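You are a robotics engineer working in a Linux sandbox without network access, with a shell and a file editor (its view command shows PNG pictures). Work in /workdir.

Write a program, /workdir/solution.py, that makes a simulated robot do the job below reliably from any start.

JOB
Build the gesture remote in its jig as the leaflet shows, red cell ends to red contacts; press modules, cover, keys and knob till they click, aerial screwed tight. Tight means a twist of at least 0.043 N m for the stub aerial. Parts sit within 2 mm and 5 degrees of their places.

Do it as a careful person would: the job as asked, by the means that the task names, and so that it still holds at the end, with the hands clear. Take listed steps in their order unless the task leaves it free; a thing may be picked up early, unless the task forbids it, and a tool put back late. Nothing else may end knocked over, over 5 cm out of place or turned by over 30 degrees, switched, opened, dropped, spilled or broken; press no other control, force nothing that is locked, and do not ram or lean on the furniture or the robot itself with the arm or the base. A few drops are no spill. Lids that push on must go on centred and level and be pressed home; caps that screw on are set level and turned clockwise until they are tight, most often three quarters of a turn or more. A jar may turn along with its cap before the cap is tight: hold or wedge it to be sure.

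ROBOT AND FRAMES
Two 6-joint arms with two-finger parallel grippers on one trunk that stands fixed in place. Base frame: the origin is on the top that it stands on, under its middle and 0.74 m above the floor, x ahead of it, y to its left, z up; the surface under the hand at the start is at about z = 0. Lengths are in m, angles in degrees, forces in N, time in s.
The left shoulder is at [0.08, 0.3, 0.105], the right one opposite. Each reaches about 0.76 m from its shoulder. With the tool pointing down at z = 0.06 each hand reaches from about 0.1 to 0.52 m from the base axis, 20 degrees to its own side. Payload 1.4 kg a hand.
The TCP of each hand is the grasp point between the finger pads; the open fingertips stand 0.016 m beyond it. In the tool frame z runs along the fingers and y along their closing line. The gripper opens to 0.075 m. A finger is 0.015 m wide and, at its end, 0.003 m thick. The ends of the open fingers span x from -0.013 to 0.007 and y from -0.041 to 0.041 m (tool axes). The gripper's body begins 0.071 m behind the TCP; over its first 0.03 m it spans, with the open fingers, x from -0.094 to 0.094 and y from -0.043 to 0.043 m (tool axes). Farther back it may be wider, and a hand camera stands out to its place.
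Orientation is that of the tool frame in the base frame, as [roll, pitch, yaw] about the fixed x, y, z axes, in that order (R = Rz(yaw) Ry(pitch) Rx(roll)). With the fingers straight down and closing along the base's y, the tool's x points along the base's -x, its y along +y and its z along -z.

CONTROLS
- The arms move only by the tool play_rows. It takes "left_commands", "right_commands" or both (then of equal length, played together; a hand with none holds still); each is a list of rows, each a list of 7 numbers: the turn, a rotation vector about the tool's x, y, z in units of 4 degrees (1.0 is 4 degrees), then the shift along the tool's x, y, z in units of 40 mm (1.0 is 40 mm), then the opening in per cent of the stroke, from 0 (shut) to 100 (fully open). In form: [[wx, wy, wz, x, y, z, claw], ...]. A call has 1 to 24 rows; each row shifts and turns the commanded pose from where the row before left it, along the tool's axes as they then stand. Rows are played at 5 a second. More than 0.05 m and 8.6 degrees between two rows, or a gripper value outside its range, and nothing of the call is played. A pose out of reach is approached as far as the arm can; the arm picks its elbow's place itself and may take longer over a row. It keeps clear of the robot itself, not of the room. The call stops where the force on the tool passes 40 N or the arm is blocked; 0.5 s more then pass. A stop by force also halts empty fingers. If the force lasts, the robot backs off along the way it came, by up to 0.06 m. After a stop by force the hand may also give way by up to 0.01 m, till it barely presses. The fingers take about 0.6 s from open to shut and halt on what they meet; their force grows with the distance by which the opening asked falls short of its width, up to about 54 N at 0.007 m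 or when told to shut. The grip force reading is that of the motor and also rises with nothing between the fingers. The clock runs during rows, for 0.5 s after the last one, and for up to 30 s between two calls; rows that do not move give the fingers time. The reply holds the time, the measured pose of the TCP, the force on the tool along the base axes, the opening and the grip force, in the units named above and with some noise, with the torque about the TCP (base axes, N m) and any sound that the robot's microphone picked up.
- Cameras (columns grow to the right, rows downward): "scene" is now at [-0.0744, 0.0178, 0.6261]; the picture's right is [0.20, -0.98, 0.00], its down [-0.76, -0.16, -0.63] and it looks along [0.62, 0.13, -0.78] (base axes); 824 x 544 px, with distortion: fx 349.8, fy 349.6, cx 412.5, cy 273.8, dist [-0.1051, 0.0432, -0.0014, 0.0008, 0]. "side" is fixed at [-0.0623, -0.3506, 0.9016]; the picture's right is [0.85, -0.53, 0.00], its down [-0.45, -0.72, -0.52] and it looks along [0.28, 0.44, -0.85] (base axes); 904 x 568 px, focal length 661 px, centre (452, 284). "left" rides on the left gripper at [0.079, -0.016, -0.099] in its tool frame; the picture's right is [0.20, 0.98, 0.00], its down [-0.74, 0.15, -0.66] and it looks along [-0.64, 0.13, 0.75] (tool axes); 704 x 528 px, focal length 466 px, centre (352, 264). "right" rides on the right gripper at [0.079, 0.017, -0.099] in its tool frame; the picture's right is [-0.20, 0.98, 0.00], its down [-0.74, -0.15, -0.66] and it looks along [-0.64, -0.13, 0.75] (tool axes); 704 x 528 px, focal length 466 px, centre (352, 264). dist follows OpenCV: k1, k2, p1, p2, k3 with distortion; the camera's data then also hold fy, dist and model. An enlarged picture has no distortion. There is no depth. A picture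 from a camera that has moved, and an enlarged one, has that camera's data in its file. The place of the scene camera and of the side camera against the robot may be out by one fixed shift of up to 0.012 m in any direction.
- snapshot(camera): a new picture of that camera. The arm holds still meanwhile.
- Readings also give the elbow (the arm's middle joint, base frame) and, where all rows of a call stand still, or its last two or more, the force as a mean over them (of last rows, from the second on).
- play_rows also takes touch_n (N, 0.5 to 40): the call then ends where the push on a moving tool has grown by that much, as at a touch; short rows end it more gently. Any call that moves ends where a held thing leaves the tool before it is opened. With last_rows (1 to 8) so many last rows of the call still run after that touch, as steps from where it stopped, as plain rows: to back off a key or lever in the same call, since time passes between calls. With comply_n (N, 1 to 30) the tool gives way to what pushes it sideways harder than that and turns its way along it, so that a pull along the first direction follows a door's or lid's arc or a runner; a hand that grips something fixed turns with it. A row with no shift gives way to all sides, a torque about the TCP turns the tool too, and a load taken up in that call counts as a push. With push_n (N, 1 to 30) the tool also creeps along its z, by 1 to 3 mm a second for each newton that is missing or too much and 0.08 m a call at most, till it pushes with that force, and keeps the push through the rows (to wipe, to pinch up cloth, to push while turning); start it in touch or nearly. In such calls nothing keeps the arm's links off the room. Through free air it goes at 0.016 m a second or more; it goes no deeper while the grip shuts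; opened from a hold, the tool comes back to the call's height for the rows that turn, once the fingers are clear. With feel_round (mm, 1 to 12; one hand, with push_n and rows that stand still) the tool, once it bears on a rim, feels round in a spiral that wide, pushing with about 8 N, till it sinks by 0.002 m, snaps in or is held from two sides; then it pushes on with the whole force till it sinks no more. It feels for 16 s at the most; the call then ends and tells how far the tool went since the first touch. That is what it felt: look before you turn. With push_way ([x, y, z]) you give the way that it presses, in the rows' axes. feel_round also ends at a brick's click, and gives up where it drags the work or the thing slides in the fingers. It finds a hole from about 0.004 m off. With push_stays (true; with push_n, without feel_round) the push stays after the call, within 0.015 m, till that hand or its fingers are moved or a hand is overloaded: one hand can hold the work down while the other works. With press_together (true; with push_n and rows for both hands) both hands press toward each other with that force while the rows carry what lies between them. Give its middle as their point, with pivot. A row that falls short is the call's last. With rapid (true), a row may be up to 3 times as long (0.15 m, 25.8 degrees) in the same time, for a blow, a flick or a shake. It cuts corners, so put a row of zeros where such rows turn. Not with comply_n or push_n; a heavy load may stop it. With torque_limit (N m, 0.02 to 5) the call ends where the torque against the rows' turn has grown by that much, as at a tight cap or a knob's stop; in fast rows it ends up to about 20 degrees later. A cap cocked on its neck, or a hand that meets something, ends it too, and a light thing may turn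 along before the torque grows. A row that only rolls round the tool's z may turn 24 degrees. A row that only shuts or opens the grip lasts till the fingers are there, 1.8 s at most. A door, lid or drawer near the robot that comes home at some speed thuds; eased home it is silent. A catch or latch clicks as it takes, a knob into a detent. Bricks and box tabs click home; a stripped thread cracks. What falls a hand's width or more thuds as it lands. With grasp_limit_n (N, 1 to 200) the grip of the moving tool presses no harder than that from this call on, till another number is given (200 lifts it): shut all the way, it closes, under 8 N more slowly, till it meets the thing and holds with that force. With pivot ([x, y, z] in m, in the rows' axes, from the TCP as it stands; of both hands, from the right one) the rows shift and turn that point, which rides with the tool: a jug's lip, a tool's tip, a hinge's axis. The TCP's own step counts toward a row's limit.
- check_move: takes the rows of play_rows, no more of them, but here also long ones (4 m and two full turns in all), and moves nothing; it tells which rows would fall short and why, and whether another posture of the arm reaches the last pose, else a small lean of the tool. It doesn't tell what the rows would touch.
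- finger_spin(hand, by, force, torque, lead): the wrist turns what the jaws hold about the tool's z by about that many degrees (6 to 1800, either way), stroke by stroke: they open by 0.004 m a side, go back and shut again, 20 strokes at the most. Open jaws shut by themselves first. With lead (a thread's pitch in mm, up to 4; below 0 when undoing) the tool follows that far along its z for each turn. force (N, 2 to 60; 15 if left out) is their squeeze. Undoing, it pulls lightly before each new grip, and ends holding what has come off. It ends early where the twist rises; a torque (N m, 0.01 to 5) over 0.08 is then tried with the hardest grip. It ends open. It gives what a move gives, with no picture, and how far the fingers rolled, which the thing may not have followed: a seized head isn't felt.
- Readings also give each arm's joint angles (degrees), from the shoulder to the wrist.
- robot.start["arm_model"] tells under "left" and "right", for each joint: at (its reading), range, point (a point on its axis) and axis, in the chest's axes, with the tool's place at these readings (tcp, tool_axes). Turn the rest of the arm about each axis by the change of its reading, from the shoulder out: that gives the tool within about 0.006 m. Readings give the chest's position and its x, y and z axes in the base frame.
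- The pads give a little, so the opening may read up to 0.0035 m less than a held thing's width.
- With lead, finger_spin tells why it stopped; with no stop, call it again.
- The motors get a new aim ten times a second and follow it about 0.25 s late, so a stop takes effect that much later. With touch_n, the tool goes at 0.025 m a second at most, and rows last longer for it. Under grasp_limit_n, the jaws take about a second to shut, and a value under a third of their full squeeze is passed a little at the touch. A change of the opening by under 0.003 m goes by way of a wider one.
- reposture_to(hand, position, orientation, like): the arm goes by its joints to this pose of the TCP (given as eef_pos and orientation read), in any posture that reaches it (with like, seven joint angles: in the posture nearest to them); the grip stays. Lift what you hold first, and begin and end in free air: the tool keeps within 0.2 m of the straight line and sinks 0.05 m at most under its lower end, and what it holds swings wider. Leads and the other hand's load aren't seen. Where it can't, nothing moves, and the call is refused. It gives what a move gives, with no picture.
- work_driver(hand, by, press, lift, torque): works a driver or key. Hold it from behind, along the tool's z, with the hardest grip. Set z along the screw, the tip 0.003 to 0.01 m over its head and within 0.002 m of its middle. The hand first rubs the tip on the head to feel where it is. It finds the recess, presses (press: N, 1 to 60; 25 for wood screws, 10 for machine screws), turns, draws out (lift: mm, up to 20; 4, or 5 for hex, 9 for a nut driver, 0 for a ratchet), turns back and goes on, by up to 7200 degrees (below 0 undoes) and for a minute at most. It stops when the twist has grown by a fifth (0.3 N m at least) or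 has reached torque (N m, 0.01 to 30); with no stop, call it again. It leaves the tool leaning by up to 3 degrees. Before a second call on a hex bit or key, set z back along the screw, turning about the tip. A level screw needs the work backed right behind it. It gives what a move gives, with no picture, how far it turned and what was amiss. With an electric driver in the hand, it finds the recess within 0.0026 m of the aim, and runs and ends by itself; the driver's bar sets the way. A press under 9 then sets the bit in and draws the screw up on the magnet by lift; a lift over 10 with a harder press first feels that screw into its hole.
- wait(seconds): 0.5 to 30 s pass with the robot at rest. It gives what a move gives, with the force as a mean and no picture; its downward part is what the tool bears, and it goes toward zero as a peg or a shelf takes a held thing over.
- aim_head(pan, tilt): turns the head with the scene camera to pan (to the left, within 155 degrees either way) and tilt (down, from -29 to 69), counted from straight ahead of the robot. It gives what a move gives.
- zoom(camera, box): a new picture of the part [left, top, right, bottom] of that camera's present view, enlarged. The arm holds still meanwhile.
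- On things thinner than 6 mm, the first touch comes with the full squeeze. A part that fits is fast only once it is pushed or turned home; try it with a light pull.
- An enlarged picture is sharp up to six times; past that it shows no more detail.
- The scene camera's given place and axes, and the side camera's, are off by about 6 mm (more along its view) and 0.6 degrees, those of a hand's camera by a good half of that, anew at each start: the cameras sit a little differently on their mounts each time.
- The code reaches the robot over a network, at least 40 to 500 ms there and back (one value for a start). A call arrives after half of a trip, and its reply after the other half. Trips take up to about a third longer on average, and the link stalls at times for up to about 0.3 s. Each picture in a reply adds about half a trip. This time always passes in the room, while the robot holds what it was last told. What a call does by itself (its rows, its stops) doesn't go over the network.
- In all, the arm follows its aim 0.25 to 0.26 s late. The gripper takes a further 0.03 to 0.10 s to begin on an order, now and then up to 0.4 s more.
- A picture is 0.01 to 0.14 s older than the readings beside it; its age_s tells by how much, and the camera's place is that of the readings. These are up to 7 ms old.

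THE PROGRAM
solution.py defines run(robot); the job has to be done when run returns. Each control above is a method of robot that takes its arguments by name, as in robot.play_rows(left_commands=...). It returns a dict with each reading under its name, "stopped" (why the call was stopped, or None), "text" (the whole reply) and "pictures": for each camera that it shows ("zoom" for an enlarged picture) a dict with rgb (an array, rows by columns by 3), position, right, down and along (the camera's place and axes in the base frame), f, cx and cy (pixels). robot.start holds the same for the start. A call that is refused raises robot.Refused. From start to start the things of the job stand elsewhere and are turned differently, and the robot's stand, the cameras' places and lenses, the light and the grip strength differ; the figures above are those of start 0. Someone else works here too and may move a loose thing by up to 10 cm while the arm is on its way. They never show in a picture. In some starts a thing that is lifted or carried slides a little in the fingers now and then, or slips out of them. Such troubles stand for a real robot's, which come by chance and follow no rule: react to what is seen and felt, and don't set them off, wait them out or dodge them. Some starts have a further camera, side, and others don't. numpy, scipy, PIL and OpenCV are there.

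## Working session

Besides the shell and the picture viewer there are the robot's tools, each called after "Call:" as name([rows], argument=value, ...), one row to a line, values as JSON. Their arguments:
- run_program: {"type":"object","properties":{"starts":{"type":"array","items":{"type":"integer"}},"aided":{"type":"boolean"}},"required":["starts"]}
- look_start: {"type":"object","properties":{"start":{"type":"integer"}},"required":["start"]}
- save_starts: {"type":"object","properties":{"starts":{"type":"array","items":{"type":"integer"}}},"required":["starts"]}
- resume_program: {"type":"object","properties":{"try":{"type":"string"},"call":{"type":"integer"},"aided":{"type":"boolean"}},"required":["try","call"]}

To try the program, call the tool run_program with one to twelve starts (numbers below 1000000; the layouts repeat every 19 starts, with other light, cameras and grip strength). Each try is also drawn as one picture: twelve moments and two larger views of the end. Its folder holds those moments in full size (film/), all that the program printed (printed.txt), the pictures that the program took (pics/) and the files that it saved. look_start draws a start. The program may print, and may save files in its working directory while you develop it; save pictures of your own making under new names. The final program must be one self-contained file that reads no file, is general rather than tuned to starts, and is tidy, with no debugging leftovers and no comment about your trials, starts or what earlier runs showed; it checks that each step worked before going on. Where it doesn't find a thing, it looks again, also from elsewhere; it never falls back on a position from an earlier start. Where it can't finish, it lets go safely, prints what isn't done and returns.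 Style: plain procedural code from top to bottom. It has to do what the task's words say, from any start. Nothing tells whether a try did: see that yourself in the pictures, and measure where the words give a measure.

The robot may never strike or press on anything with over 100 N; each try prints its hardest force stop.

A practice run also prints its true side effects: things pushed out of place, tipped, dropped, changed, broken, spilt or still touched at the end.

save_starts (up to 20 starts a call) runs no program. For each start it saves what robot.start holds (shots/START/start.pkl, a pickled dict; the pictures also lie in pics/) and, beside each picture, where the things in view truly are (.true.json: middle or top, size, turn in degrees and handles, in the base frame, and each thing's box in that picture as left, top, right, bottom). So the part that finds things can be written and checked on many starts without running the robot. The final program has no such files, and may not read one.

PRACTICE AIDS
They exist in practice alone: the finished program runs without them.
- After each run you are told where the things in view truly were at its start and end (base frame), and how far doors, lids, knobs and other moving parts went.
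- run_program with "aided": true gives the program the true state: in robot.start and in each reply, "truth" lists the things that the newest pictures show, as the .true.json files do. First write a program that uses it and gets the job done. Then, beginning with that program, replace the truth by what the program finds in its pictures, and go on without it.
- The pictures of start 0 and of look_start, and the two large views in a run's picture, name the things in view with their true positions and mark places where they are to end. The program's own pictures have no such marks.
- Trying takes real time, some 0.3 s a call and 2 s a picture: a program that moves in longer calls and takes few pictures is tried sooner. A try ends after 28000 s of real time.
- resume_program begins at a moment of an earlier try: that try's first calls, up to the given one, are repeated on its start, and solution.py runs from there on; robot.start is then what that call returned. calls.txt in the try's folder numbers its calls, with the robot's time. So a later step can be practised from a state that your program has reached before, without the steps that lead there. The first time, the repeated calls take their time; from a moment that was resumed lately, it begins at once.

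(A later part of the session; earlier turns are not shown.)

```bash
cd /workdir; cat src/00_head.py src/10_geometry.py src/15_things.py src/17_parts.py
```

```text
"""Builds the gesture remote in its jig: cells, board, modules, cover, keys, knob and aerial.

Things are found by fitting their shapes to the pictures. The arms are calibrated on the tray, and every
grip and every placing is aimed with the hand's own camera and checked afterwards.
"""
import cv2
import numpy as np
from scipy.ndimage import gaussian_filter
from scipy.spatial.transform import Rotation

cv2.setNumThreads(1)


# ---------------------------------------------------------------- poses, singly or in stacks

MM = 0.001
AHEAD, ASIDE, UP = np.eye(3)


def unit(v):
    return v / (np.linalg.norm(v, axis=-1, keepdims=True) + 1e-12)


def cross_matrix(v):
    return np.cross(np.eye(3), np.asarray(v, float)[..., None, :])


def rotation(vector):
    angle = np.linalg.norm(vector, axis=-1)[..., None, None]
    K = cross_matrix(unit(np.asarray(vector, float)))
    return np.eye(3) + np.sin(angle) * K + (1 - np.cos(angle)) * (K @ K)


def rotation_vector(R):
    return Rotation.from_matrix(R).as_rotvec()


def turn(axis, degrees):
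    return rotation(unit(np.asarray(axis, float)) * np.radians(degrees)[..., None])


def angle_between(a, b):
    cosine = np.sum(unit(np.asarray(a, float)) * unit(np.asarray(b, float)), -1)
    return np.degrees(np.arccos(np.clip(cosine, -1, 1)))


def turn_between(a, b):
    """The shortest turn that takes direction a to direction b."""
    axis = np.cross(a, b)
    if np.linalg.norm(axis) < 1e-9:
        axis = np.cross(a, ASIDE if abs(a[1]) < 0.9 else AHEAD)
    return turn(axis, angle_between(a, b))


def heading(direction):
    return np.degrees(np.arctan2(direction[..., 1], direction[..., 0]))


def pose(position=(0, 0, 0), R=np.eye(3)):
    position = np.asarray(position, float)
    T = np.zeros(np.broadcast_shapes(position.shape[:-1], R.shape[:-2]) + (4, 4))
    T[..., :3, :3], T[..., :3, 3], T[..., 3, 3] = R, position, 1
    return T


def inverse(T):
    R = np.swapaxes(T[..., :3, :3], -1, -2)
    return pose(-(R @ T[..., :3, 3:])[..., 0], R)


def carry(T, points):
    return np.asarray(points) @ np.swapaxes(T[..., :3, :3], -1, -2) + (T[..., None, :3, 3] if T.ndim > 2 else T[:3, 3])


def shifted(T, shift):
    return pose(T[..., :3, 3] + shift, T[..., :3, :3])


def nudged(T, step, about=None):
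    """T shifted by step[:3] and turned by step[3:] about a point, both in the outer frame's axes."""
    about = T[:3, 3] if about is None else about
    R = rotation(step[3:])
    return pose(about + R @ (T[:3, 3] - about) + step[:3], R @ T[:3, :3])


def difference(A, B):
    """The step that takes pose B to pose A."""
    return np.concatenate([A[..., :3, 3] - B[..., :3, 3],
                           rotation_vector(A[..., :3, :3] @ np.swapaxes(B[..., :3, :3], -1, -2))], -1)


def apart(A, B):
    """How far two poses lie apart, in mm and in degrees."""
    step = difference(A, B)
    return np.linalg.norm(step[..., :3], axis=-1) / MM, np.degrees(np.linalg.norm(step[..., 3:], axis=-1))


def spread(shift, angle):
    """The weights of a guess at a pose that may be off by so many mm and degrees, along and about x, y and z."""
    return np.diag(np.r_[np.ones(3) * shift * MM, np.radians(np.ones(3) * angle)] ** -2.0)


def weights_from(weights, offset):
    """Weights that hold at a point, as seen from a pose from which that point lies at the offset."""
    lever = np.eye(6)
    lever[:3, 3:] = -cross_matrix(offset)
    return lever.T @ weights @ lever


def loosened(weights, slack):
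    """The weights of a pose that is off by both of two errors."""
    return np.linalg.inv(np.linalg.inv(weights) + np.linalg.inv(slack))


# ---------------------------------------------------------------- shapes, built from convex solids given in mm

def box(colour, x, y, z0, z1, wide, deep):
    ring = np.array([[-1, -1], [1, -1], [1, 1], [-1, 1]]) * [wide / 2, deep / 2] + [x, y]
    return colour, np.c_[ring, [z0] * 4], np.c_[ring, [z1] * 4]


def cone(colour, x, y, z0, z1, across, across_top=None, sides=16):
    a = (np.arange(sides) + 0.5) * 2 * np.pi / sides
    ring = np.c_[np.cos(a), np.sin(a)] / (1 + np.cos(np.pi / sides))
    return (colour, np.c_[ring * across + [x, y], [z0] * sides],
            np.c_[ring * (across_top or across) + [x, y], [z1] * sides])


def walls(colour, x, y, z0, z1, wide, deep, thick):
    return ([box(colour, x, y + s * (deep - thick) / 2, z0, z1, wide, thick) for s in (-1, 1)]
            + [box(colour, x + s * (wide - thick) / 2, y, z0, z1, thick, deep - 2 * thick) for s in (-1, 1)])


def set_at(T, solids):
    return [(colour, carry(T, low * MM) / MM, carry(T, high * MM) / MM) for colour, low, high in solids]


def make_shape(solids):
    """Corners, face planes and edges of a list of solids."""
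    corners, planes, edges, faces, owner, first, rings = [], [], [], [], [], [], []
    for index, (_, low, high) in enumerate(solids):
        n, c0, f0 = len(low), len(corners), len(planes)
        points = np.vstack([low, high]) * MM
        i, j = np.arange(n), (np.arange(n) + 1) % n
        normals = np.vstack([np.cross(points[j] - points[i] + points[n + j] - points[n + i], points[n + i] - points[i]),
                             np.cross(points[1] - points[0], points[2] - points[1]),
                             np.cross(points[n + 1] - points[n], points[n + 2] - points[n + 1])])
        anchors = np.vstack([points[:n], points[0], points[n]])
        normals = unit(normals * 1e6)
        normals *= np.sign(np.sum(normals * (anchors - points.mean(0)), 1))[:, None]
        corners += list(points)
        planes += list(np.c_[normals, np.sum(normals * anchors, 1)])
        edges += list(c0 + np.r_[np.c_[i, j], np.c_[n + i, n + j], np.c_[j, n + j]])
        faces += list(f0 + np.r_[np.c_[i, [n] * n], np.c_[i, [n + 1] * n], np.c_[i, j]])
        owner += [index] * (n + 2)
        first.append(f0)
        rings.append(slice(c0, c0 + 2 * n))
    corners = np.array(corners)
    return {'corners': corners, 'planes': np.array(planes), 'edges': np.array(edges), 'faces': np.array(faces),
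            'owner': np.array(owner), 'first': np.array(first), 'rings': rings, 'colours': [s[0] for s in solids],
            'low': corners.min(0), 'high': corners.max(0), 'middle': (corners.min(0) + corners.max(0)) / 2,
            'radius': np.linalg.norm(corners - (corners.min(0) + corners.max(0)) / 2, axis=1).max()}


def cast_rays(shape, T, origin, directions):
    """Distance at which each ray first meets the shape (inf if never), and the face that it meets."""
    planes, first = shape['planes'].astype(np.float32), shape['first']
    slope = planes[:, :3] @ (directions @ T[:3, :3]).T.astype(np.float32)
    slope[np.abs(slope) < 1e-9] = 1e-9
    reach = (planes[:, 3] - planes[:, :3] @ carry(inverse(T), origin).astype(np.float32))[:, None] / slope
    entering = np.where(slope < 0, reach, -np.inf)
    leaving = np.where(slope > 0, reach, np.inf)
    distance, face = np.full(len(directions), np.inf), np.zeros(len(directions), int)
    for a, b in zip(first, np.r_[first[1:], len(planes)]):
        near = entering[a:b].max(0)
        hit = (near < leaving[a:b].min(0)) & (near > 0) & (near < distance)
        distance[hit] = near[hit]
        face[hit] = a + entering[a:b, hit].argmax(0)
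    return distance, face


# ---------------------------------------------------------------- the things of the job
# The remote's own frame has x to the right and y away, as in the leaflet, and begins under the tray's middle.

COLOURS = {
    'mat': (92, 121, 105), 'wood': (168, 141, 108), 'rim': (135, 100, 62), 'jig': (174, 149, 110),
    'tray': (190, 188, 185), 'board': (26, 88, 44), 'cover': (52, 53, 58), 'black': (27, 26, 27),
    'finger': (50, 49, 46), 'grey': (115, 122, 122), 'brass': (110, 100, 25), 'white': (232, 230, 228),
    'red': (160, 32, 26), 'orange': (200, 92, 16), 'yellow': (212, 170, 14), 'green': (46, 128, 60),
    'blue': (38, 76, 158), 'purple': (98, 55, 149), 'any': (np.nan,) * 3,
}
MATT = ('mat', 'wood', 'rim', 'jig')
MAT_TOP = 18 * MM
TABLE_ENDS = (-680, 612)
CELL_ROWS = {28: 1, 0: -1, -28: 1}
PINS = [(-68, 36), (68, -20)]
KEYS = {'blue': (-8, -4), 'purple': (22, -4), 'yellow': (52, -4), 'green': (-8, -33), 'red': (22, -33), 'white': (52, -33)}
KNOB, STUD, BUZZER = (-60, -20), (69, 34), (-33, -20)
TRAY_FLOOR, TRAY_RIM, BOARD_SEAT, COVER_HEIGHT = 3.4, 17.5, 18.9, 26

TABLE = [box('wood', 0, 0, -60, -18, 2400, 2400)]
MAT = [box('mat', 0, 15, -0.05, 0, 680, 320), box('rim', 0, 15, -18, -0.05, 680, 320)]
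PEGS = [box('jig', x, y + dy, 0, 4.5, 5.5, 3.5) for x in (-170, -130) for y in (-38, -74, -110) for dy in (-8.5, 8.5)]
RAILS = [box('any', -215, 90, 0, 10, 156, 92)]
LEAFLET = [box('any', 0, 288 + rise / 3, -18, rise + 20, 2400, 200) for rise in range(-18, 260, 20)]
WALL = [box('any', TABLE_ENDS[0] - 200, 0, -18, 1000, 400, 2400)]
TRAY = ([box('tray', 0, 0, 0, TRAY_FLOOR, 160.8, 96.8)] + walls('tray', 0, 0, 0, TRAY_RIM, 168, 104, 3.6)
        + walls('jig', 0, 0, 0, 8.8, 184.7, 120.8, 7.2))
TRAY_INSIDE = (
    [cone('tray', x, y, TRAY_FLOOR, BOARD_SEAT, 7, sides=12)
     for x, y in [(68, 36), (-68, -36), (40, 0), (-40, 0), (0, 42), (0, -42)]]
    + [cone('tray', x, y, z0, z1, across, sides=12)
       for x, y in PINS for z0, z1, across in [(TRAY_FLOOR, BOARD_SEAT, 10), (BOARD_SEAT, 25, 4.2)]]
    + [box('red' if end == red else 'black', 27 * end, y, TRAY_FLOOR, 14.7, 2.9, 16)
       for y, red in CELL_ROWS.items() for end in (-1, 1)]
    + [box('tray', x, y + dy, TRAY_FLOOR, 10.5, 6, 3.3) for y in CELL_ROWS for x in (-20, 20) for dy in (-8.85, 8.85)]
    + [box('red', 11 * red, y, TRAY_FLOOR, TRAY_FLOOR + 0.1, *size)
       for y, red in CELL_ROWS.items() for size in [(6.4, 1.2), (1.2, 6.4)]])
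STEMS = ([cone('grey', x, y, 21, 27, 4.4, sides=12) for x, y in KEYS.values()]
         + [cone('any', *KNOB, 21, 29, 5.8, sides=12), cone('brass', *STUD, 21, 29, 4.8, sides=12)])
BOARD = ([box('board', 0, 0, 0, 1.6, 152, 88)] + [cone('any', x, y, 1.6, 1.65, 5.1, sides=12) for x, y in PINS]
         + [solid for x, y in KEYS.values()
            for solid in (box('black', x, y, 1.6, 11, 12, 12), cone('grey', x, y, 11, 21, 8, sides=12))]
         + [box('any', *KNOB, 1.6, 9.6, 14, 14), cone('any', *KNOB, 9.6, 21, 8.2, sides=12),
            cone('any', *STUD, 1.6, 21, 8, sides=12), box('black', *BUZZER, 1.6, 7.4, 6, 6)]
         + [box('black', x, y, 1.6, 7.4, wide, 3.6) for x, y, wide in [(-45, 30, 12), (0, 28, 30), (43, 30, 16)]]
         + [box('black', -48, 4, 1.6, 3, 14, 9), box('black', -28, 6, 1.6, 3, 7, 5)] + STEMS)
COVER = ([box('cover', 0, 0, 0, COVER_HEIGHT, 168, 104)] + walls('cover', 0, 28, COVER_HEIGHT, 36, 60, 36, 3)
         + [cone('any', x, y, COVER_HEIGHT, COVER_HEIGHT + 0.05, 10) for x, y in list(KEYS.values()) + [KNOB, STUD]]
         + [box('any', 0, 28, COVER_HEIGHT, COVER_HEIGHT + 0.05, 46, 22)])
CELL = set_at(pose(R=turn(ASIDE, 90)), [cone('any', 0, 0, -24.7, -24.6, 10.5, sides=24), cone('black', 0, 0, -24.6, 9.6, 13.8, sides=24),
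                                        cone('red', 0, 0, 9.6, 22.8, 13.8, sides=24), cone('any', 0, 0, 22.8, 22.9, 10.5, sides=24),
                                        cone('any', 0, 0, 22.9, 24.9, 5)])
AERIAL = [cone('brass', 0, 0, 0, 9, 12.8, sides=24), cone('black', 0, 0, 9, 32, 13, sides=24),
          cone('black', 0, 0, 32, 78, 13, 9.1, sides=24), cone('black', 0, 0, 78, 81, 9.1, 6.3, sides=24)]
BUZZER_BODY = (walls('black', 0, 0, 0, 7, 12.7, 12.7, 2)
               + [cone('black', 0, 0, 7, 14.4, 16, sides=24), cone('grey', 0, 0, 14.4, 14.45, 3)])


def module_body(colour, plate, socket, body, top, chip_colour, chip):
    return (walls('black', 0, 0, 0, 7.2, *socket, 2) + [box(colour, 0, 0, 7.2, 8.4, *plate), box(colour, 0, 0, 8.4, top, *body),
                                                        box(chip_colour, 0, 0, top, top + chip[2], *chip[:2])])


def cap_body(colour, across, shoulder, top, across_top):
    return [cone('any', 0, 0, -0.05, 0, 7), cone(colour, 0, 0, 0, shoulder, across, sides=32),
            cone(colour, 0, 0, shoulder, top, across, across_top, sides=32)]


def finger_solids(opening):
    """Both fingers in the tool frame, from rings of z, least x, most x, inner y and outer y."""
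    rings = [(15.5, -4, 7, 0, 2), (6, -12.8, 6.9, -0.1, 4.2), (-10, -27, 7.1, 0.5, 6.4), (-35, -48.8, 7.6, 2, 16),
             (-57.5, -74, 8, 3, 25.3)]
    solids = []
    for side in (-1, 1):
        outlines = [np.array([[x, side * (opening / MM / 2 + y), z] for x, y in [(x1, y0), (x0, y0), (x0, y1), (x1, y1)]])
                    for z, x0, x1, y0, y1 in rings]
        solids += [('finger', upper, lower) for lower, upper in zip(outlines, outlines[1:])]
    return solids


PALM = [box('finger', -38, 0, -85, -57, 94, 130)]
FINGERTIP = 15.5 * MM


def grips_across(centre, closing, width, depths, slides=((0, 0, 0),), pitches=range(-180, 180, 10), cost=0.0, fitting=True):
    """Ways to grip a part, in its frame and in mm: the fingertips reach past the centre by one of the depths."""
    closing = unit(np.array(closing, float))
    down = -UP if abs(closing[2]) < 0.5 else AHEAD
    grips = []
    for y in (closing, -closing):
        for pitch in pitches:
            z = turn(y, pitch) @ down
            R = np.c_[np.cross(y, z), y, z]
            for depth in depths:
                for slide in slides:
                    grips.append((pose((np.add(centre, slide) + depth * z) * MM - FINGERTIP * z, R), width * MM,
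                                  cost + 0.15 * (max(depths) - depth) + 0.04 * np.linalg.norm(slide), fitting))
    return grips


def turns_about(axis, count):
    return pose(R=turn(axis, np.arange(count) * 360 / count))


def tipped(about, degrees):
    """Which way is up, in a part's frame, when it lies tipped about that axis of its own."""
    return [turn(about, d) @ UP for d in degrees]


def make_part(name, kind, solids, place, turns, grips, rests, entry, colour, leans=()):
    """A part: its place in the remote, the turns that leave it the same, its ways to lie, and its depth of entry in mm."""
    frames, widths, costs, fitting = [np.array(column) for column in zip(*grips)]
    return {'name': name, 'kind': kind, 'solids': solids, 'shape': make_shape(solids), 'place': place, 'turns': turns,
            'grips': frames, 'widths': widths, 'costs': costs, 'fitting': fitting, 'rests': np.array(rests),
            'lies': list(rests) + list(leans), 'entry': entry * MM, 'colour': colour, 'T': None, 'done': False, 'misses': 0}


def place_at(x, y, z, facing=0):
    return pose(np.array([x, y, z]) * MM, turn(UP, facing))


def make_cap(name, kind, colour, spot, across, shoulder, top, across_top, seat):
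    grips = (grips_across((0, 0, top / 2), ASIDE, across, (2, 3.5, 5), [(0, 0, 0), (0, 0, 2)])
             + grips_across((0, 0, top / 2), UP, top, (2, 5), pitches=[0], cost=1, fitting=False))
    return make_part(name, kind, cap_body(colour, across, shoulder, top, across_top), place_at(*spot, seat),
                     turns_about(UP, 24), grips, tipped(ASIDE, (0, 90, 180)), 8, colour)


def make_module(name, colour, spot, plate, leans, *body):
    grips = (grips_across((0, 0, 8), ASIDE, plate[1], (2.5, 4, 5.5), [(0, 0, 0), (-4, 0, 0), (4, 0, 0)])
             + grips_across((0, 0, 8), AHEAD, plate[0], (2.5, 4, 5.5), [(0, 0, 0), (0, -3, 0), (0, 3, 0)], cost=0.3)
             + grips_across((0, 0, 6.5), UP, 13, (2, 5), pitches=range(0, 360, 90), cost=2, fitting=False))
    rests = tipped(AHEAD, (0, 180) + leans[0]) + tipped(ASIDE, leans[1])
    return make_part(name, 'module', module_body(colour, plate, *body), place_at(*spot, BOARD_SEAT + 1.6),
                     turns_about(UP, 2), grips, rests, 7, colour, tipped(AHEAD, [19]))


def make_parts():
    """The parts in the leaflet's order."""
    some_pitch = range(-30, 31, 10)
    cell_grips = (grips_across((0, 0, 0), ASIDE, 14, (1.5, 3, 4.5), [(x, 0, 0) for x in (0, -4, 4, -8, 8, -11, 11)],
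                               range(-90, 91, 10))
                  + grips_across((0, 0, 0), AHEAD, 50, (2, 4.5), pitches=[0], cost=2, fitting=False))
    board_grips = (grips_across((-8, -18.5, 7.5), ASIDE, 41, [2.5], [(0, 0, 0), (30, 0, 0)], some_pitch)
                   + grips_across((7, -4, 7.5), AHEAD, 42, [2.5], [(0, 0, 0), (0, -29, 0)], some_pitch))
    cover_grips = (grips_across((0, 28, 31.5), ASIDE, 36, [2.5], [(0, 0, 0), (-18, 0, 0), (18, 0, 0)], some_pitch)
                   + grips_across((0, 22, 31.5), AHEAD, 60, [2.5], pitches=some_pitch, cost=0.3))
    buzzer_grips = ([grip for a in range(0, 90, 15) for grip in
                     grips_across((0, 0, 10), turn(UP, a) @ AHEAD, 16, (2, 3.5, 5), [(0, 0, 0), (0, 0, -1.5)])]
                    + grips_across((0, 0, 7), UP, 14.4, (2, 5), pitches=[0], cost=1, fitting=False))
    aerial_grips = (grips_across((0, 0, 24), ASIDE, 13, [8], pitches=[0])
                    + grips_across((0, 0, 28), ASIDE, 13, (2.5, 4), cost=0.5, fitting=False))
    return ([make_part('cell', 'cell', CELL, place_at(0, y, TRAY_FLOOR + 7, 90 - 90 * red), turns_about(AHEAD, 24), cell_grips,
                       tipped(ASIDE, (0, 90, -90)), 12, 'red', tipped(ASIDE, (-48, -24, 24, 48))) for y, red in CELL_ROWS.items()]
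            + [make_part('board', 'board', BOARD, place_at(0, 0, BOARD_SEAT), turns_about(UP, 1), board_grips, [UP], 7, 'board'),
               make_module('screen module', 'blue', (0, 28), (50, 28), ((39, 110), (46, 100)),
                           (36, 10), (48, 24), 13.6, 'black', (42.8, 19, 0.2)),
               make_module('tilt module', 'purple', (-45, 30), (22, 18), ((64, 90), (73, 90)),
                           (17.6, 11), (22, 18), 11.7, 'black', (7.5, 7, 1.2)),
               make_module('radio module', 'red', (43, 30), (26, 18), ((61, 102), (78, 102)),
                           (23, 10), (24, 16), 13.1, 'any', (15.8, 10.6, 0.4)),
               make_part('buzzer', 'module', BUZZER_BODY, place_at(*BUZZER, BOARD_SEAT + 1.6), turns_about(UP, 4), buzzer_grips,
                         tipped(ASIDE, (0, 80, 180)), 7, 'black'),
               make_part('cover', 'cover', COVER, place_at(0, 0, TRAY_RIM), turns_about(UP, 1), cover_grips, [UP], 32, 'black',
                         tipped(AHEAD, (-13, 13)) + tipped(ASIDE, (-11, 11)))]
            + [make_cap(colour + ' key', 'key', colour, spot, 16, 11, 12.3, 13.7, 45) for colour, spot in KEYS.items()]
            + [make_cap('knob', 'knob', 'orange', KNOB, 24, 14.7, 16.2, 21, 45),
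               make_part('aerial', 'aerial', AERIAL, place_at(*STUD, 44), turns_about(UP, 24), aerial_grips,
                         tipped(ASIDE, (0, 91)), 8, 'black')])
```

```bash
cd /workdir; cat src/20_arm.py src/25_colours.py src/30_edges.py
```

```text
# ---------------------------------------------------------------- the arms and their errors
# Joint angles here: swing, shoulder, elbow, wrist, sideways tilt and roll, counted alike for both arms.

JOINT_RANGES = np.radians([[-135, 135], [-85, 115], [18, 172], [-88, 88], [-85, 85], [-118, 118]])
# The errors of an arm: joint offsets, shift and turn of its foot, shift and turn of its tool, sag of two joints.
ERROR_SIZES = np.r_[np.radians([2.5] * 6), [12 * MM, 12 * MM, 4 * MM], np.radians([0.6] * 3), [1.2 * MM] * 3, np.radians([0.3] * 3),
                    np.radians([2, 0.5])]


def reading(reply, side):
    return pose(reply[side + '_eef_pos'], Rotation.from_euler('xyz', reply[side + '_orientation'], degrees=True).as_matrix())


def camera_pose(picture):
    return pose(picture['position'], Rotation.from_matrix(np.c_[picture['right'], picture['down'], picture['along']]).as_matrix())


def make_arm(start, side):
    model = start['arm_model'][side]
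    foot, shoulder, _, elbow, wrist, tilt, roll = np.array(model['point']) + start['chest position']
    roll_axis = unit(np.array(model['axis'][6]))
    centre = roll + roll_axis * ((tilt - roll) @ roll_axis)
    return {'side': side, 'outward': np.sign(foot[1]), 'foot': foot * [1, 1, 0],
            'shoulder': (np.linalg.norm((shoulder - foot)[:2]), shoulder[2]),
            'links': np.linalg.norm([elbow - shoulder, wrist - elbow, centre - wrist], axis=1),
            'bend': np.radians(angle_between(elbow - shoulder, wrist - elbow) - model['at'][3]),
            'tcp': np.array(model['tool_axes']) @ (np.array(model['tcp']) + start['chest position'] - centre),
            'camera': inverse(reading(start, side)) @ camera_pose(start['pictures'][side]), 'mount': np.eye(4),
            'errors': np.zeros(len(ERROR_SIZES)), 'sightings': [], 'fix': np.eye(4), 'parked': None,
            'read': reading(start, side), 'opening': start[side + '_grip_width'], 'claw': 100.0, 'held': None}


def arm_points(arm, q):
    """Shoulder, elbow, wrist and wrist centre."""
    slants = np.cumsum(q[..., 1:4], -1) + [0, arm['bend'], 0]
    steps = np.stack([np.sin(slants), np.cos(slants)], -1) * arm['links'][:, None]
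    out, up = np.moveaxis(np.cumsum(np.insert(steps, 0, arm['shoulder'], -2), -2), -1, 0)
    return np.stack([out * np.cos(q[..., :1]), out * np.sin(q[..., :1]), up], -1) + arm['foot']


def forward(arm, q):
    degrees = np.degrees(q)
    R = (turn(UP, degrees[..., 0]) @ turn(ASIDE, degrees[..., 1:4].sum(-1)) @ turn(AHEAD, degrees[..., 4])
         @ turn(UP, degrees[..., 5]))
    return pose(arm_points(arm, q)[..., 3, :] + R @ arm['tcp'], R)


def joints_for(arm, T):
    """The joint angles for a tool pose; NaN where it is too far."""
    centre = T[..., :3, 3] - T[..., :3, :3] @ arm['tcp'] - arm['foot']
    swing = np.arctan2(centre[..., 1], centre[..., 0])
    cos, sin = np.cos(swing)[..., None], np.sin(swing)[..., None]
    out_row, side_row = cos * T[..., 0, :3] + sin * T[..., 1, :3], cos * T[..., 1, :3] - sin * T[..., 0, :3]
    slant = np.arctan2(out_row[..., 2], T[..., 2, 2]) % (2 * np.pi)
    upper, fore, last = arm['links']
    out = np.hypot(centre[..., 0], centre[..., 1]) - arm['shoulder'][0] - last * np.sin(slant)
    up = centre[..., 2] - arm['shoulder'][1] - last * np.cos(slant)
    with np.errstate(invalid='ignore'):
        crook = np.arccos((out ** 2 + up ** 2 - upper ** 2 - fore ** 2) / (2 * upper * fore))
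    shoulder = np.arctan2(out, up) - np.arctan2(fore * np.sin(crook), upper + fore * np.cos(crook))
    elbow = crook - arm['bend']
    return np.stack([swing, shoulder, elbow, slant - shoulder - elbow, -np.arcsin(np.clip(side_row[..., 2], -1, 1)),
                     np.arctan2(side_row[..., 0], side_row[..., 1])], -1)


def error_parts(arm, errors, q):
    """The joints' errors at these angles, and the errors of foot and tool as poses."""
    offsets = np.broadcast_to(errors[:6], q.shape).copy()
    offsets[..., 1] += errors[18] * (0.5 * np.sin(q[..., 1]) - 0.2)
    offsets[..., 3] += errors[19] * np.sin(q[..., 1:4].sum(-1))
    return offsets, nudged(np.eye(4), errors[6:12], arm['foot']), nudged(np.eye(4), errors[12:18])


def true_pose(arm, q, errors=None):
    offsets, foot, tool = error_parts(arm, arm['errors'] if errors is None else errors, q)
    return foot @ forward(arm, q + offsets) @ tool


def joints_to_reach(arm, T):
    """The joint angles to ask for, so that the tool truly gets to T."""
    _, foot, tool = error_parts(arm, arm['errors'], np.zeros(6))
    q = joints_for(arm, inverse(foot) @ T @ inverse(tool))
    return q - error_parts(arm, arm['errors'], q - arm['errors'][:6])[0]


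def joint_room(q):
    """Degrees left to the nearest end of a joint's range."""
    return np.nan_to_num(np.degrees(np.minimum(q - JOINT_RANGES[:, 0], JOINT_RANGES[:, 1] - q).min(-1)), nan=-99.0)


def hand_pose(arm):
    """Where the tool truly is: by the arm's calibration, and by what its camera last saw here."""
    return arm['fix'] @ true_pose(arm, joints_for(arm, arm['read']))


def calibrate(arm):
    """Fit the arm's errors to its sightings: the joint angles, the camera's true pose and the weights of that."""
    q, cameras, weights = [np.array(column) for column in zip(*arm['sightings'])]
    seen = cameras @ inverse(arm['mount'] @ arm['camera'])
    roots = np.swapaxes(np.linalg.cholesky(weights), 1, 2)

    def misfit(errors):
        return (roots @ difference(true_pose(arm, q, errors), seen)[..., None])[..., 0]

    for _ in range(4):
        now = misfit(arm['errors'])
        slopes = np.stack([(misfit(arm['errors'] + step) - now) * 1e3 for step in np.diag(ERROR_SIZES) / 1e3], -1)
        trust = 1 / np.sqrt(1 + np.sum(now ** 2, 1, keepdims=True) / 30)
        slopes, now = (slopes * trust[..., None]).reshape(-1, len(ERROR_SIZES)), (now * trust).ravel()
        arm['errors'] = arm['errors'] - ERROR_SIZES * np.linalg.solve(
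            slopes.T @ slopes + np.eye(len(ERROR_SIZES)), slopes.T @ now + arm['errors'] / ERROR_SIZES)


def tool_pose(position, facing, pitch=0.0, lean=0.0):
    """The tool with its camera facing that heading, and the fingers pitched that way and leant sideways."""
    return pose(position, turn(UP, facing) @ turn(ASIDE, 180 - np.asarray(pitch, float)) @ turn(AHEAD, lean))


# ---------------------------------------------------------------- colours in light and shade

PALETTE = list(COLOURS)
PALETTE_RGB = np.array(list(COLOURS.values()), np.float32)
PART_COLOURS = ('red', 'orange', 'yellow', 'green', 'blue', 'purple', 'white', 'black', 'board', 'brass')
LOOKS_LIKE = {'cover': 'black', 'finger': 'black', 'tray': 'white', 'jig': 'wood', 'rim': 'wood', 'grey': 'any'}
DARKNESS, TINT_STEP, TINT_COUNT = 14.0, 0.065, 50
SHADE = np.array([0.09, 0.06, 0.02])


def lighting(direct, depth=1.0):
    """How bright red, green and blue look with that share of the direct light; what is left in shade is brownish."""
    return (direct + (1 - direct) * SHADE[0] * (SHADE / SHADE[0]) ** depth) ** (1 / 2.2)


def tint_index(rgb):
    steps = np.clip(np.log(np.maximum(rgb, 0) / DARKNESS + 1) / TINT_STEP + 0.5, 0, TINT_COUNT - 1).astype(int)
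    return steps @ [TINT_COUNT ** 2, TINT_COUNT, 1]


def tint_tables(count=60000):
    """For each colour and each tint in a picture: how often the colour shows as that tint, and how well the two suit."""
    chance = np.random.default_rng(0)
    direct = np.where(chance.random((count, 1)) < 0.45, 1.0, chance.random((count, 1)) ** 3)
    dimming = chance.normal(0, 0.15, (count, 1)) - chance.exponential(0.18, (count, 1)) * (1 - direct)
    light = lighting(direct, chance.uniform(0.3, 1.9, (count, 1))) * np.exp(dimming)
    sheen = chance.exponential(1, (count, 1)) ** 1.5
    cast, grain = np.exp(chance.normal(0, 0.025, (count, 3))), chance.normal(0, 1.2, (count, 3))
    often, suits = [], []
    for name, colour in zip(PALETTE[:-1], PALETTE_RGB):
        gloss = 7 if name in MATT else 32
        seen = np.minimum((colour ** 2.2 + sheen * gloss ** 2.2) ** (1 / 2.2) * light, 300) * cast + grain
        counts = np.bincount(tint_index(seen), minlength=TINT_COUNT ** 3).reshape([TINT_COUNT] * 3).astype(np.float32) / count
        often.append(gaussian_filter(counts, 0.6).ravel() + 0.05 * gaussian_filter(counts, 2.0).ravel())
        suits.append(1 - 1 / (1 + gaussian_filter(counts, 1.4).ravel() / 1e-5))
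    return np.array(often + [0 * often[0] + 2e-6]), np.array(suits + [0 * suits[0] + 0.9])


TINT_ODDS, TINT_SUITS = tint_tables()


def colour_shares(image, favoured=()):
    """For each pixel, how likely it is to show the ground and each of the parts' colours."""
    index = tint_index(image)
    odds = {name: TINT_ODDS[PALETTE.index(name)][index] * (5 if name in ('mat', 'wood', *favoured) else 1)
            for name in ('mat', 'wood') + PART_COLOURS}
    total = sum(odds.values()) + 2e-7
    return {name: value / total for name, value in odds.items()}


# ---------------------------------------------------------------- pictures, and fitting shapes to their edges

def make_view(picture, gain=(1.0, 1.0, 1.0)):
    """A picture with its camera's pose, free of distortion and colour cast."""
    rgb, f, cx, cy = picture['rgb'], picture['f'], picture['cx'] - 0.5, picture['cy'] - 0.5
    if picture.get('dist') is not None:
        lens = np.array([[f, 0, cx], [0, picture.get('fy', f), cy], [0, 0, 1]])
        rgb = cv2.undistort(rgb, lens, np.array(picture['dist'], float), None, np.array([[f, 0, cx], [0, f, cy], [0, 0, 1]]))
    return {'T': camera_pose(picture), 'f': f, 'centre': np.array([cx, cy]), 'raw': rgb, 'in front': [], 'blurred': {},
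            'gain': np.array(gain, np.float32), 'size': np.array(rgb.shape[1::-1])}


def smooth_image(view, blur=0.7):
    blur = round(blur, 1)
    if blur not in view['blurred']:
        view['blurred'][blur] = cv2.GaussianBlur(view['raw'].astype(np.float32), (0, 0), blur)
    return view['blurred'][blur] * view['gain']


def project(view, points):
    local = carry(inverse(view['T']), points)
    return local[..., :2] / np.maximum(local[..., 2:], 1e-3) * view['f'] + view['centre']


def rays(view, pixels):
    flat = (np.asarray(pixels, float) - view['centre']) / view['f']
    return unit(np.concatenate([flat, np.ones_like(flat[..., :1])], -1)) @ view['T'][:3, :3].T


def at_height(view, pixel, z):
    way, origin = rays(view, pixel), view['T'][:3, 3]
    return origin + way * ((z - origin[2]) / way[..., 2:])


def in_picture(view, pixels, margin=0):
    return np.all((pixels >= margin) & (pixels <= view['size'] - 1 - margin), -1)


def sample(image, pixels):
    flat = pixels.reshape(len(pixels), -1, 2).astype(np.float32)
    values = cv2.remap(image, flat, None, cv2.INTER_LINEAR, borderMode=cv2.BORDER_REPLICATE)
    return values.reshape(pixels.shape[:-1] + image.shape[2:])


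def look_along(view, things, pixels):
    """What the things, given as (shape, pose), should show at the pixels: distance, thing, solid, normal, colour."""
    origin, ways = view['T'][:3, 3], rays(view, pixels)
    distance, which, solid = np.full(len(ways), np.inf), np.full(len(ways), -1), np.full(len(ways), -1)
    normal, colour = np.zeros((len(ways), 3)), np.full(len(ways), PALETTE.index('any'))
    for index, (shape, T) in enumerate(things):
        middle = carry(T, shape['middle']) - origin
        near = np.flatnonzero(middle @ middle - (ways @ middle) ** 2 < shape['radius'] ** 2)
        if len(near):
            found, face = cast_rays(shape, T, origin, ways[near])
            nearer = found < distance[near]
            hit, face = near[nearer], face[nearer]
            distance[hit], which[hit], solid[hit] = found[nearer], index, shape['owner'][face]
            normal[hit] = shape['planes'][face, :3] @ T[:3, :3].T
            colour[hit] = np.array([PALETTE.index(name) for name in shape['colours']])[solid[hit]]
    return distance, which, solid, normal, colour


def visible_edges(view, shape, T, others=(), count=500):
    """Points on the edges of a shape that the view should show, with the colours to expect on both sides."""
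    front = shape['planes'][:, :3] @ carry(inverse(T), view['T'][:3, 3]) > shape['planes'][:, 3]
    a, b = shape['faces'].T
    sharp = np.sum(shape['planes'][a, :3] * shape['planes'][b, :3], 1) < 0.8
    drawn = (front[a] != front[b]) | (front[a] & front[b] & sharp)
    corners = carry(T, shape['corners'])
    ahead = (corners - view['T'][:3, 3]) @ view['T'][:3, 2] > 0.02
    drawn &= ahead[shape['edges']].all(1)
    edges, owner, outline = shape['edges'][drawn], shape['owner'][a[drawn]], (front[a] != front[b])[drawn]
    if not len(edges):
        return None
    pixels = project(view, corners)
    spans = pixels[edges[:, 1]] - pixels[edges[:, 0]]
    lengths = np.linalg.norm(spans, axis=1) + 1e-9
    ends = np.cumsum(lengths)
    stations = np.arange(1.0, ends[-1], max(2.5, ends[-1] / 20000))
    on = np.searchsorted(ends, stations)
    share = (1 - (ends[on] - stations) / lengths[on])[:, None]
    points = corners[edges[on, 0]] * (1 - share) + corners[edges[on, 1]] * share
    at = project(view, points)
    keep = np.flatnonzero(in_picture(view, at, 4))
    if len(keep) < 4:
        return None
    keep = keep[np.linspace(0, len(keep) - 1, min(len(keep), 2 * count)).astype(int)]
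    on, points, at = on[keep], points[keep], at[keep]
    across = unit(spans[on][:, ::-1] * [1, -1])
    seen = look_along(view, [(shape, T)] + list(others), np.r_[at - 0.6 * across, at + 0.6 * across])
    distance, which, solid, normal, names = [np.stack(np.split(x, 2)) for x in seen]
    colour = PALETTE_RGB[names] * lighting(0.25 * (1 + normal[..., 2:]) ** 2)
    depth = np.linalg.norm(points - view['T'][:3, 3], axis=1)
    slack = 0.0004 + 3 * depth / view['f']
    own = (which == 0) & ((np.abs(distance - depth) < slack) | ((solid == owner[on]) & outline[on]))
    shown = own.any(0) & (own | (distance > depth - 2 * slack)).all(0)
    tints = np.log(colour + DARKNESS)
    step = tints[1] - tints[0]
    plain = ~(np.linalg.norm(step, axis=1) > 0.35) | (names[0] == names[1])
    distinct = (~plain | (np.sum(normal[0] * normal[1], 1) < 0.8) | (np.isnan(colour[0, :, 0]) != np.isnan(colour[1, :, 0]))
                | ~(np.abs(distance[0] - np.minimum(distance[1], 9)) < 6 * slack))
    keep = shown & distinct
    if keep.sum() < 4:
        return None
    return {'points': carry(inverse(T), points[keep]), 'across': across[keep], 'plain': plain[keep],
            'before': colour[0, keep], 'after': colour[1, keep], 'names': names[:, keep]}


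def edge_evidence(image, edges, pixels, reach):
    """For offsets across each edge: how steeply the picture changes there, and how well its two sides suit the edge."""
    across = edges['across'][:, None]
    offsets = np.arange(-reach - 3, reach + 4)[None, :, None]
    line = pixels[:, None] + offsets * across
    along = across[..., ::-1] * [1, -1]
    profile = (sample(image, line - along) + sample(image, line) + sample(image, line + along)) / 3
    change = profile[:, 4:-2] - profile[:, 2:-4]
    plain = edges['plain'][:, None]
    expected = unit(np.nan_to_num(edges['after'] - edges['before']))[:, None]
    steep = np.where(plain, np.linalg.norm(change, axis=2), np.sum(change * expected, 2))
    tints = np.log(profile + DARKNESS)
    strength = np.linalg.norm(tints[:, 4:-2] - tints[:, 2:-4], axis=2)
    index = tint_index(profile)
    suit = TINT_SUITS[edges['names'][0][:, None], index[:, 1:-5]] * TINT_SUITS[edges['names'][1][:, None], index[:, 5:-1]]
    quality = strength ** 2 / (strength ** 2 + 0.1 ** 2) * (steep > 0) * (0.1 + 0.9 * suit) * np.where(plain, 0.6, 1.0)
    return steep, quality


def edge_peaks(image, edges, pixels, reach):
    """The three likeliest offsets of each edge in the picture, in pixels, and their qualities."""
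    steep, quality = edge_evidence(image, edges, pixels, reach + 1)
    left, mid, right = steep[:, :-2], steep[:, 1:-1], steep[:, 2:]
    peak = (mid > left) & (mid >= right)
    offset = np.arange(-reach, reach + 1) + np.clip(0.5 * (left - right) / np.minimum(left - 2 * mid + right, -1e-6), -0.5, 0.5)
    quality = quality[:, 1:-1] * peak * np.sqrt(np.clip(mid / (mid.max(1, keepdims=True) + 1e-6), 0, 1))
    best = np.argsort(-quality, axis=1)[:, :3]
    return np.take_along_axis(offset, best, 1), np.take_along_axis(quality, best, 1)


def pixel_slopes(view, points, about):
    """How the pixels of the points move when these shift, and turn about a point."""
    local = carry(inverse(view['T']), points)
    slopes = np.zeros((len(points), 2, 3))
    slopes[:, 0, 0] = slopes[:, 1, 1] = 1
    slopes[:, :, 2] = -local[:, :2] / local[:, 2:]
    slopes = slopes * (view['f'] / local[:, 2])[:, None, None] @ view['T'][:3, :3].T
    return np.concatenate([slopes, np.cross((points - about)[:, None], slopes)], 2)


def coarse_align(view, shape, T, others, reach, twists=(0.0,)):
    """The pose of the shape, swung round the camera and about the upright, whose edges best meet the picture's."""
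    edges = visible_edges(view, shape, T, list(others) + view['in front'], 300)
    if edges is None:
        return T
    stride = max(1, int(round(reach / 14)))
    tints = np.log(smooth_image(view, 0.5 + 0.6 * stride) + DARKNESS)
    expected = unit(np.nan_to_num(np.log((edges['after'] + DARKNESS) / (edges['before'] + DARKNESS))))[:, None]
    steps = np.arange(-reach, reach + 1, stride)
    shifts = np.stack(np.meshgrid(steps, steps), -1).reshape(-1, 2)
    best = (-np.inf, T)
    for twist in twists:
        trial = nudged(T, np.r_[0, 0, 0, UP * np.radians(twist)], carry(T, shape['middle']))
        pixels = project(view, carry(trial, edges['points']))
        spots, across = pixels[:, None] + shifts, edges['across'][:, None] * stride
        change = sample(tints, spots + across) - sample(tints, spots - across)
        gain = np.where(edges['plain'][:, None], 0.3 * np.linalg.norm(change, axis=2), np.sum(change * expected, 2))
        score = np.tanh(gain / 0.3).sum(0)
        if score.max() > best[0]:
            middle = pixels.mean(0)
            swing = turn_between(rays(view, middle), rays(view, middle + shifts[score.argmax()]))
            best = (score.max(), nudged(trial, np.r_[0, 0, 0, rotation_vector(swing)], view['T'][:3, 3]))
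    return best[1]


def fit_edges(views, shape, T, others=(), guess=None, weights=None, reaches=(10, 5, 3), count=400):
    """Move a shape till its edges lie on those in the views.

    Gives the pose, the share of the expected edges that were met, and the weights of the result.
    """
    guess = T if guess is None else guess
    weights = spread(30, 30) if weights is None else weights
    images = [smooth_image(view) for view in views]
    share, total = 0.0, weights
    for reach in reaches:
        found = []
        for view, image in zip(views, images):
            edges = visible_edges(view, shape, T, list(others) + view['in front'], count)
            if edges is not None:
                pixels = project(view, carry(T, edges['points']))
                found.append((view, edges, pixels) + edge_peaks(image, edges, pixels, reach))
        if not found:
            return T, 0.0, weights
        for width in np.linspace(0.7, 0.35, 4) * reach:
            total, pull, met, wanted = weights.copy(), weights @ difference(guess, T), 0.0, 0.0
            for view, edges, pixels, offsets, qualities in found:
                points = carry(T, edges['points'])
                gaps = offsets - np.sum((project(view, points) - pixels) * edges['across'], 1)[:, None]
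                votes = qualities * np.exp(-0.5 * (gaps / width) ** 2)
                pick = votes.argmax(1)[:, None]
                gap, vote = np.take_along_axis(gaps, pick, 1)[:, 0], np.take_along_axis(votes, pick, 1)[:, 0]
                slopes = np.einsum('ni,nij->nj', edges['across'], pixel_slopes(view, points, T[:3, 3]))
                trust = vote * min(1.0, 60 / len(vote)) / max(0.8, 0.5 * width) ** 2
                total += slopes.T @ (slopes * trust[:, None])
                pull += slopes.T @ (gap * trust)
                met += vote.sum()
                wanted += np.where(edges['plain'], 0.6, 1.0).sum()
            T = nudged(T, np.linalg.solve(total, pull))
            share = met / wanted
    return T, share, total
```

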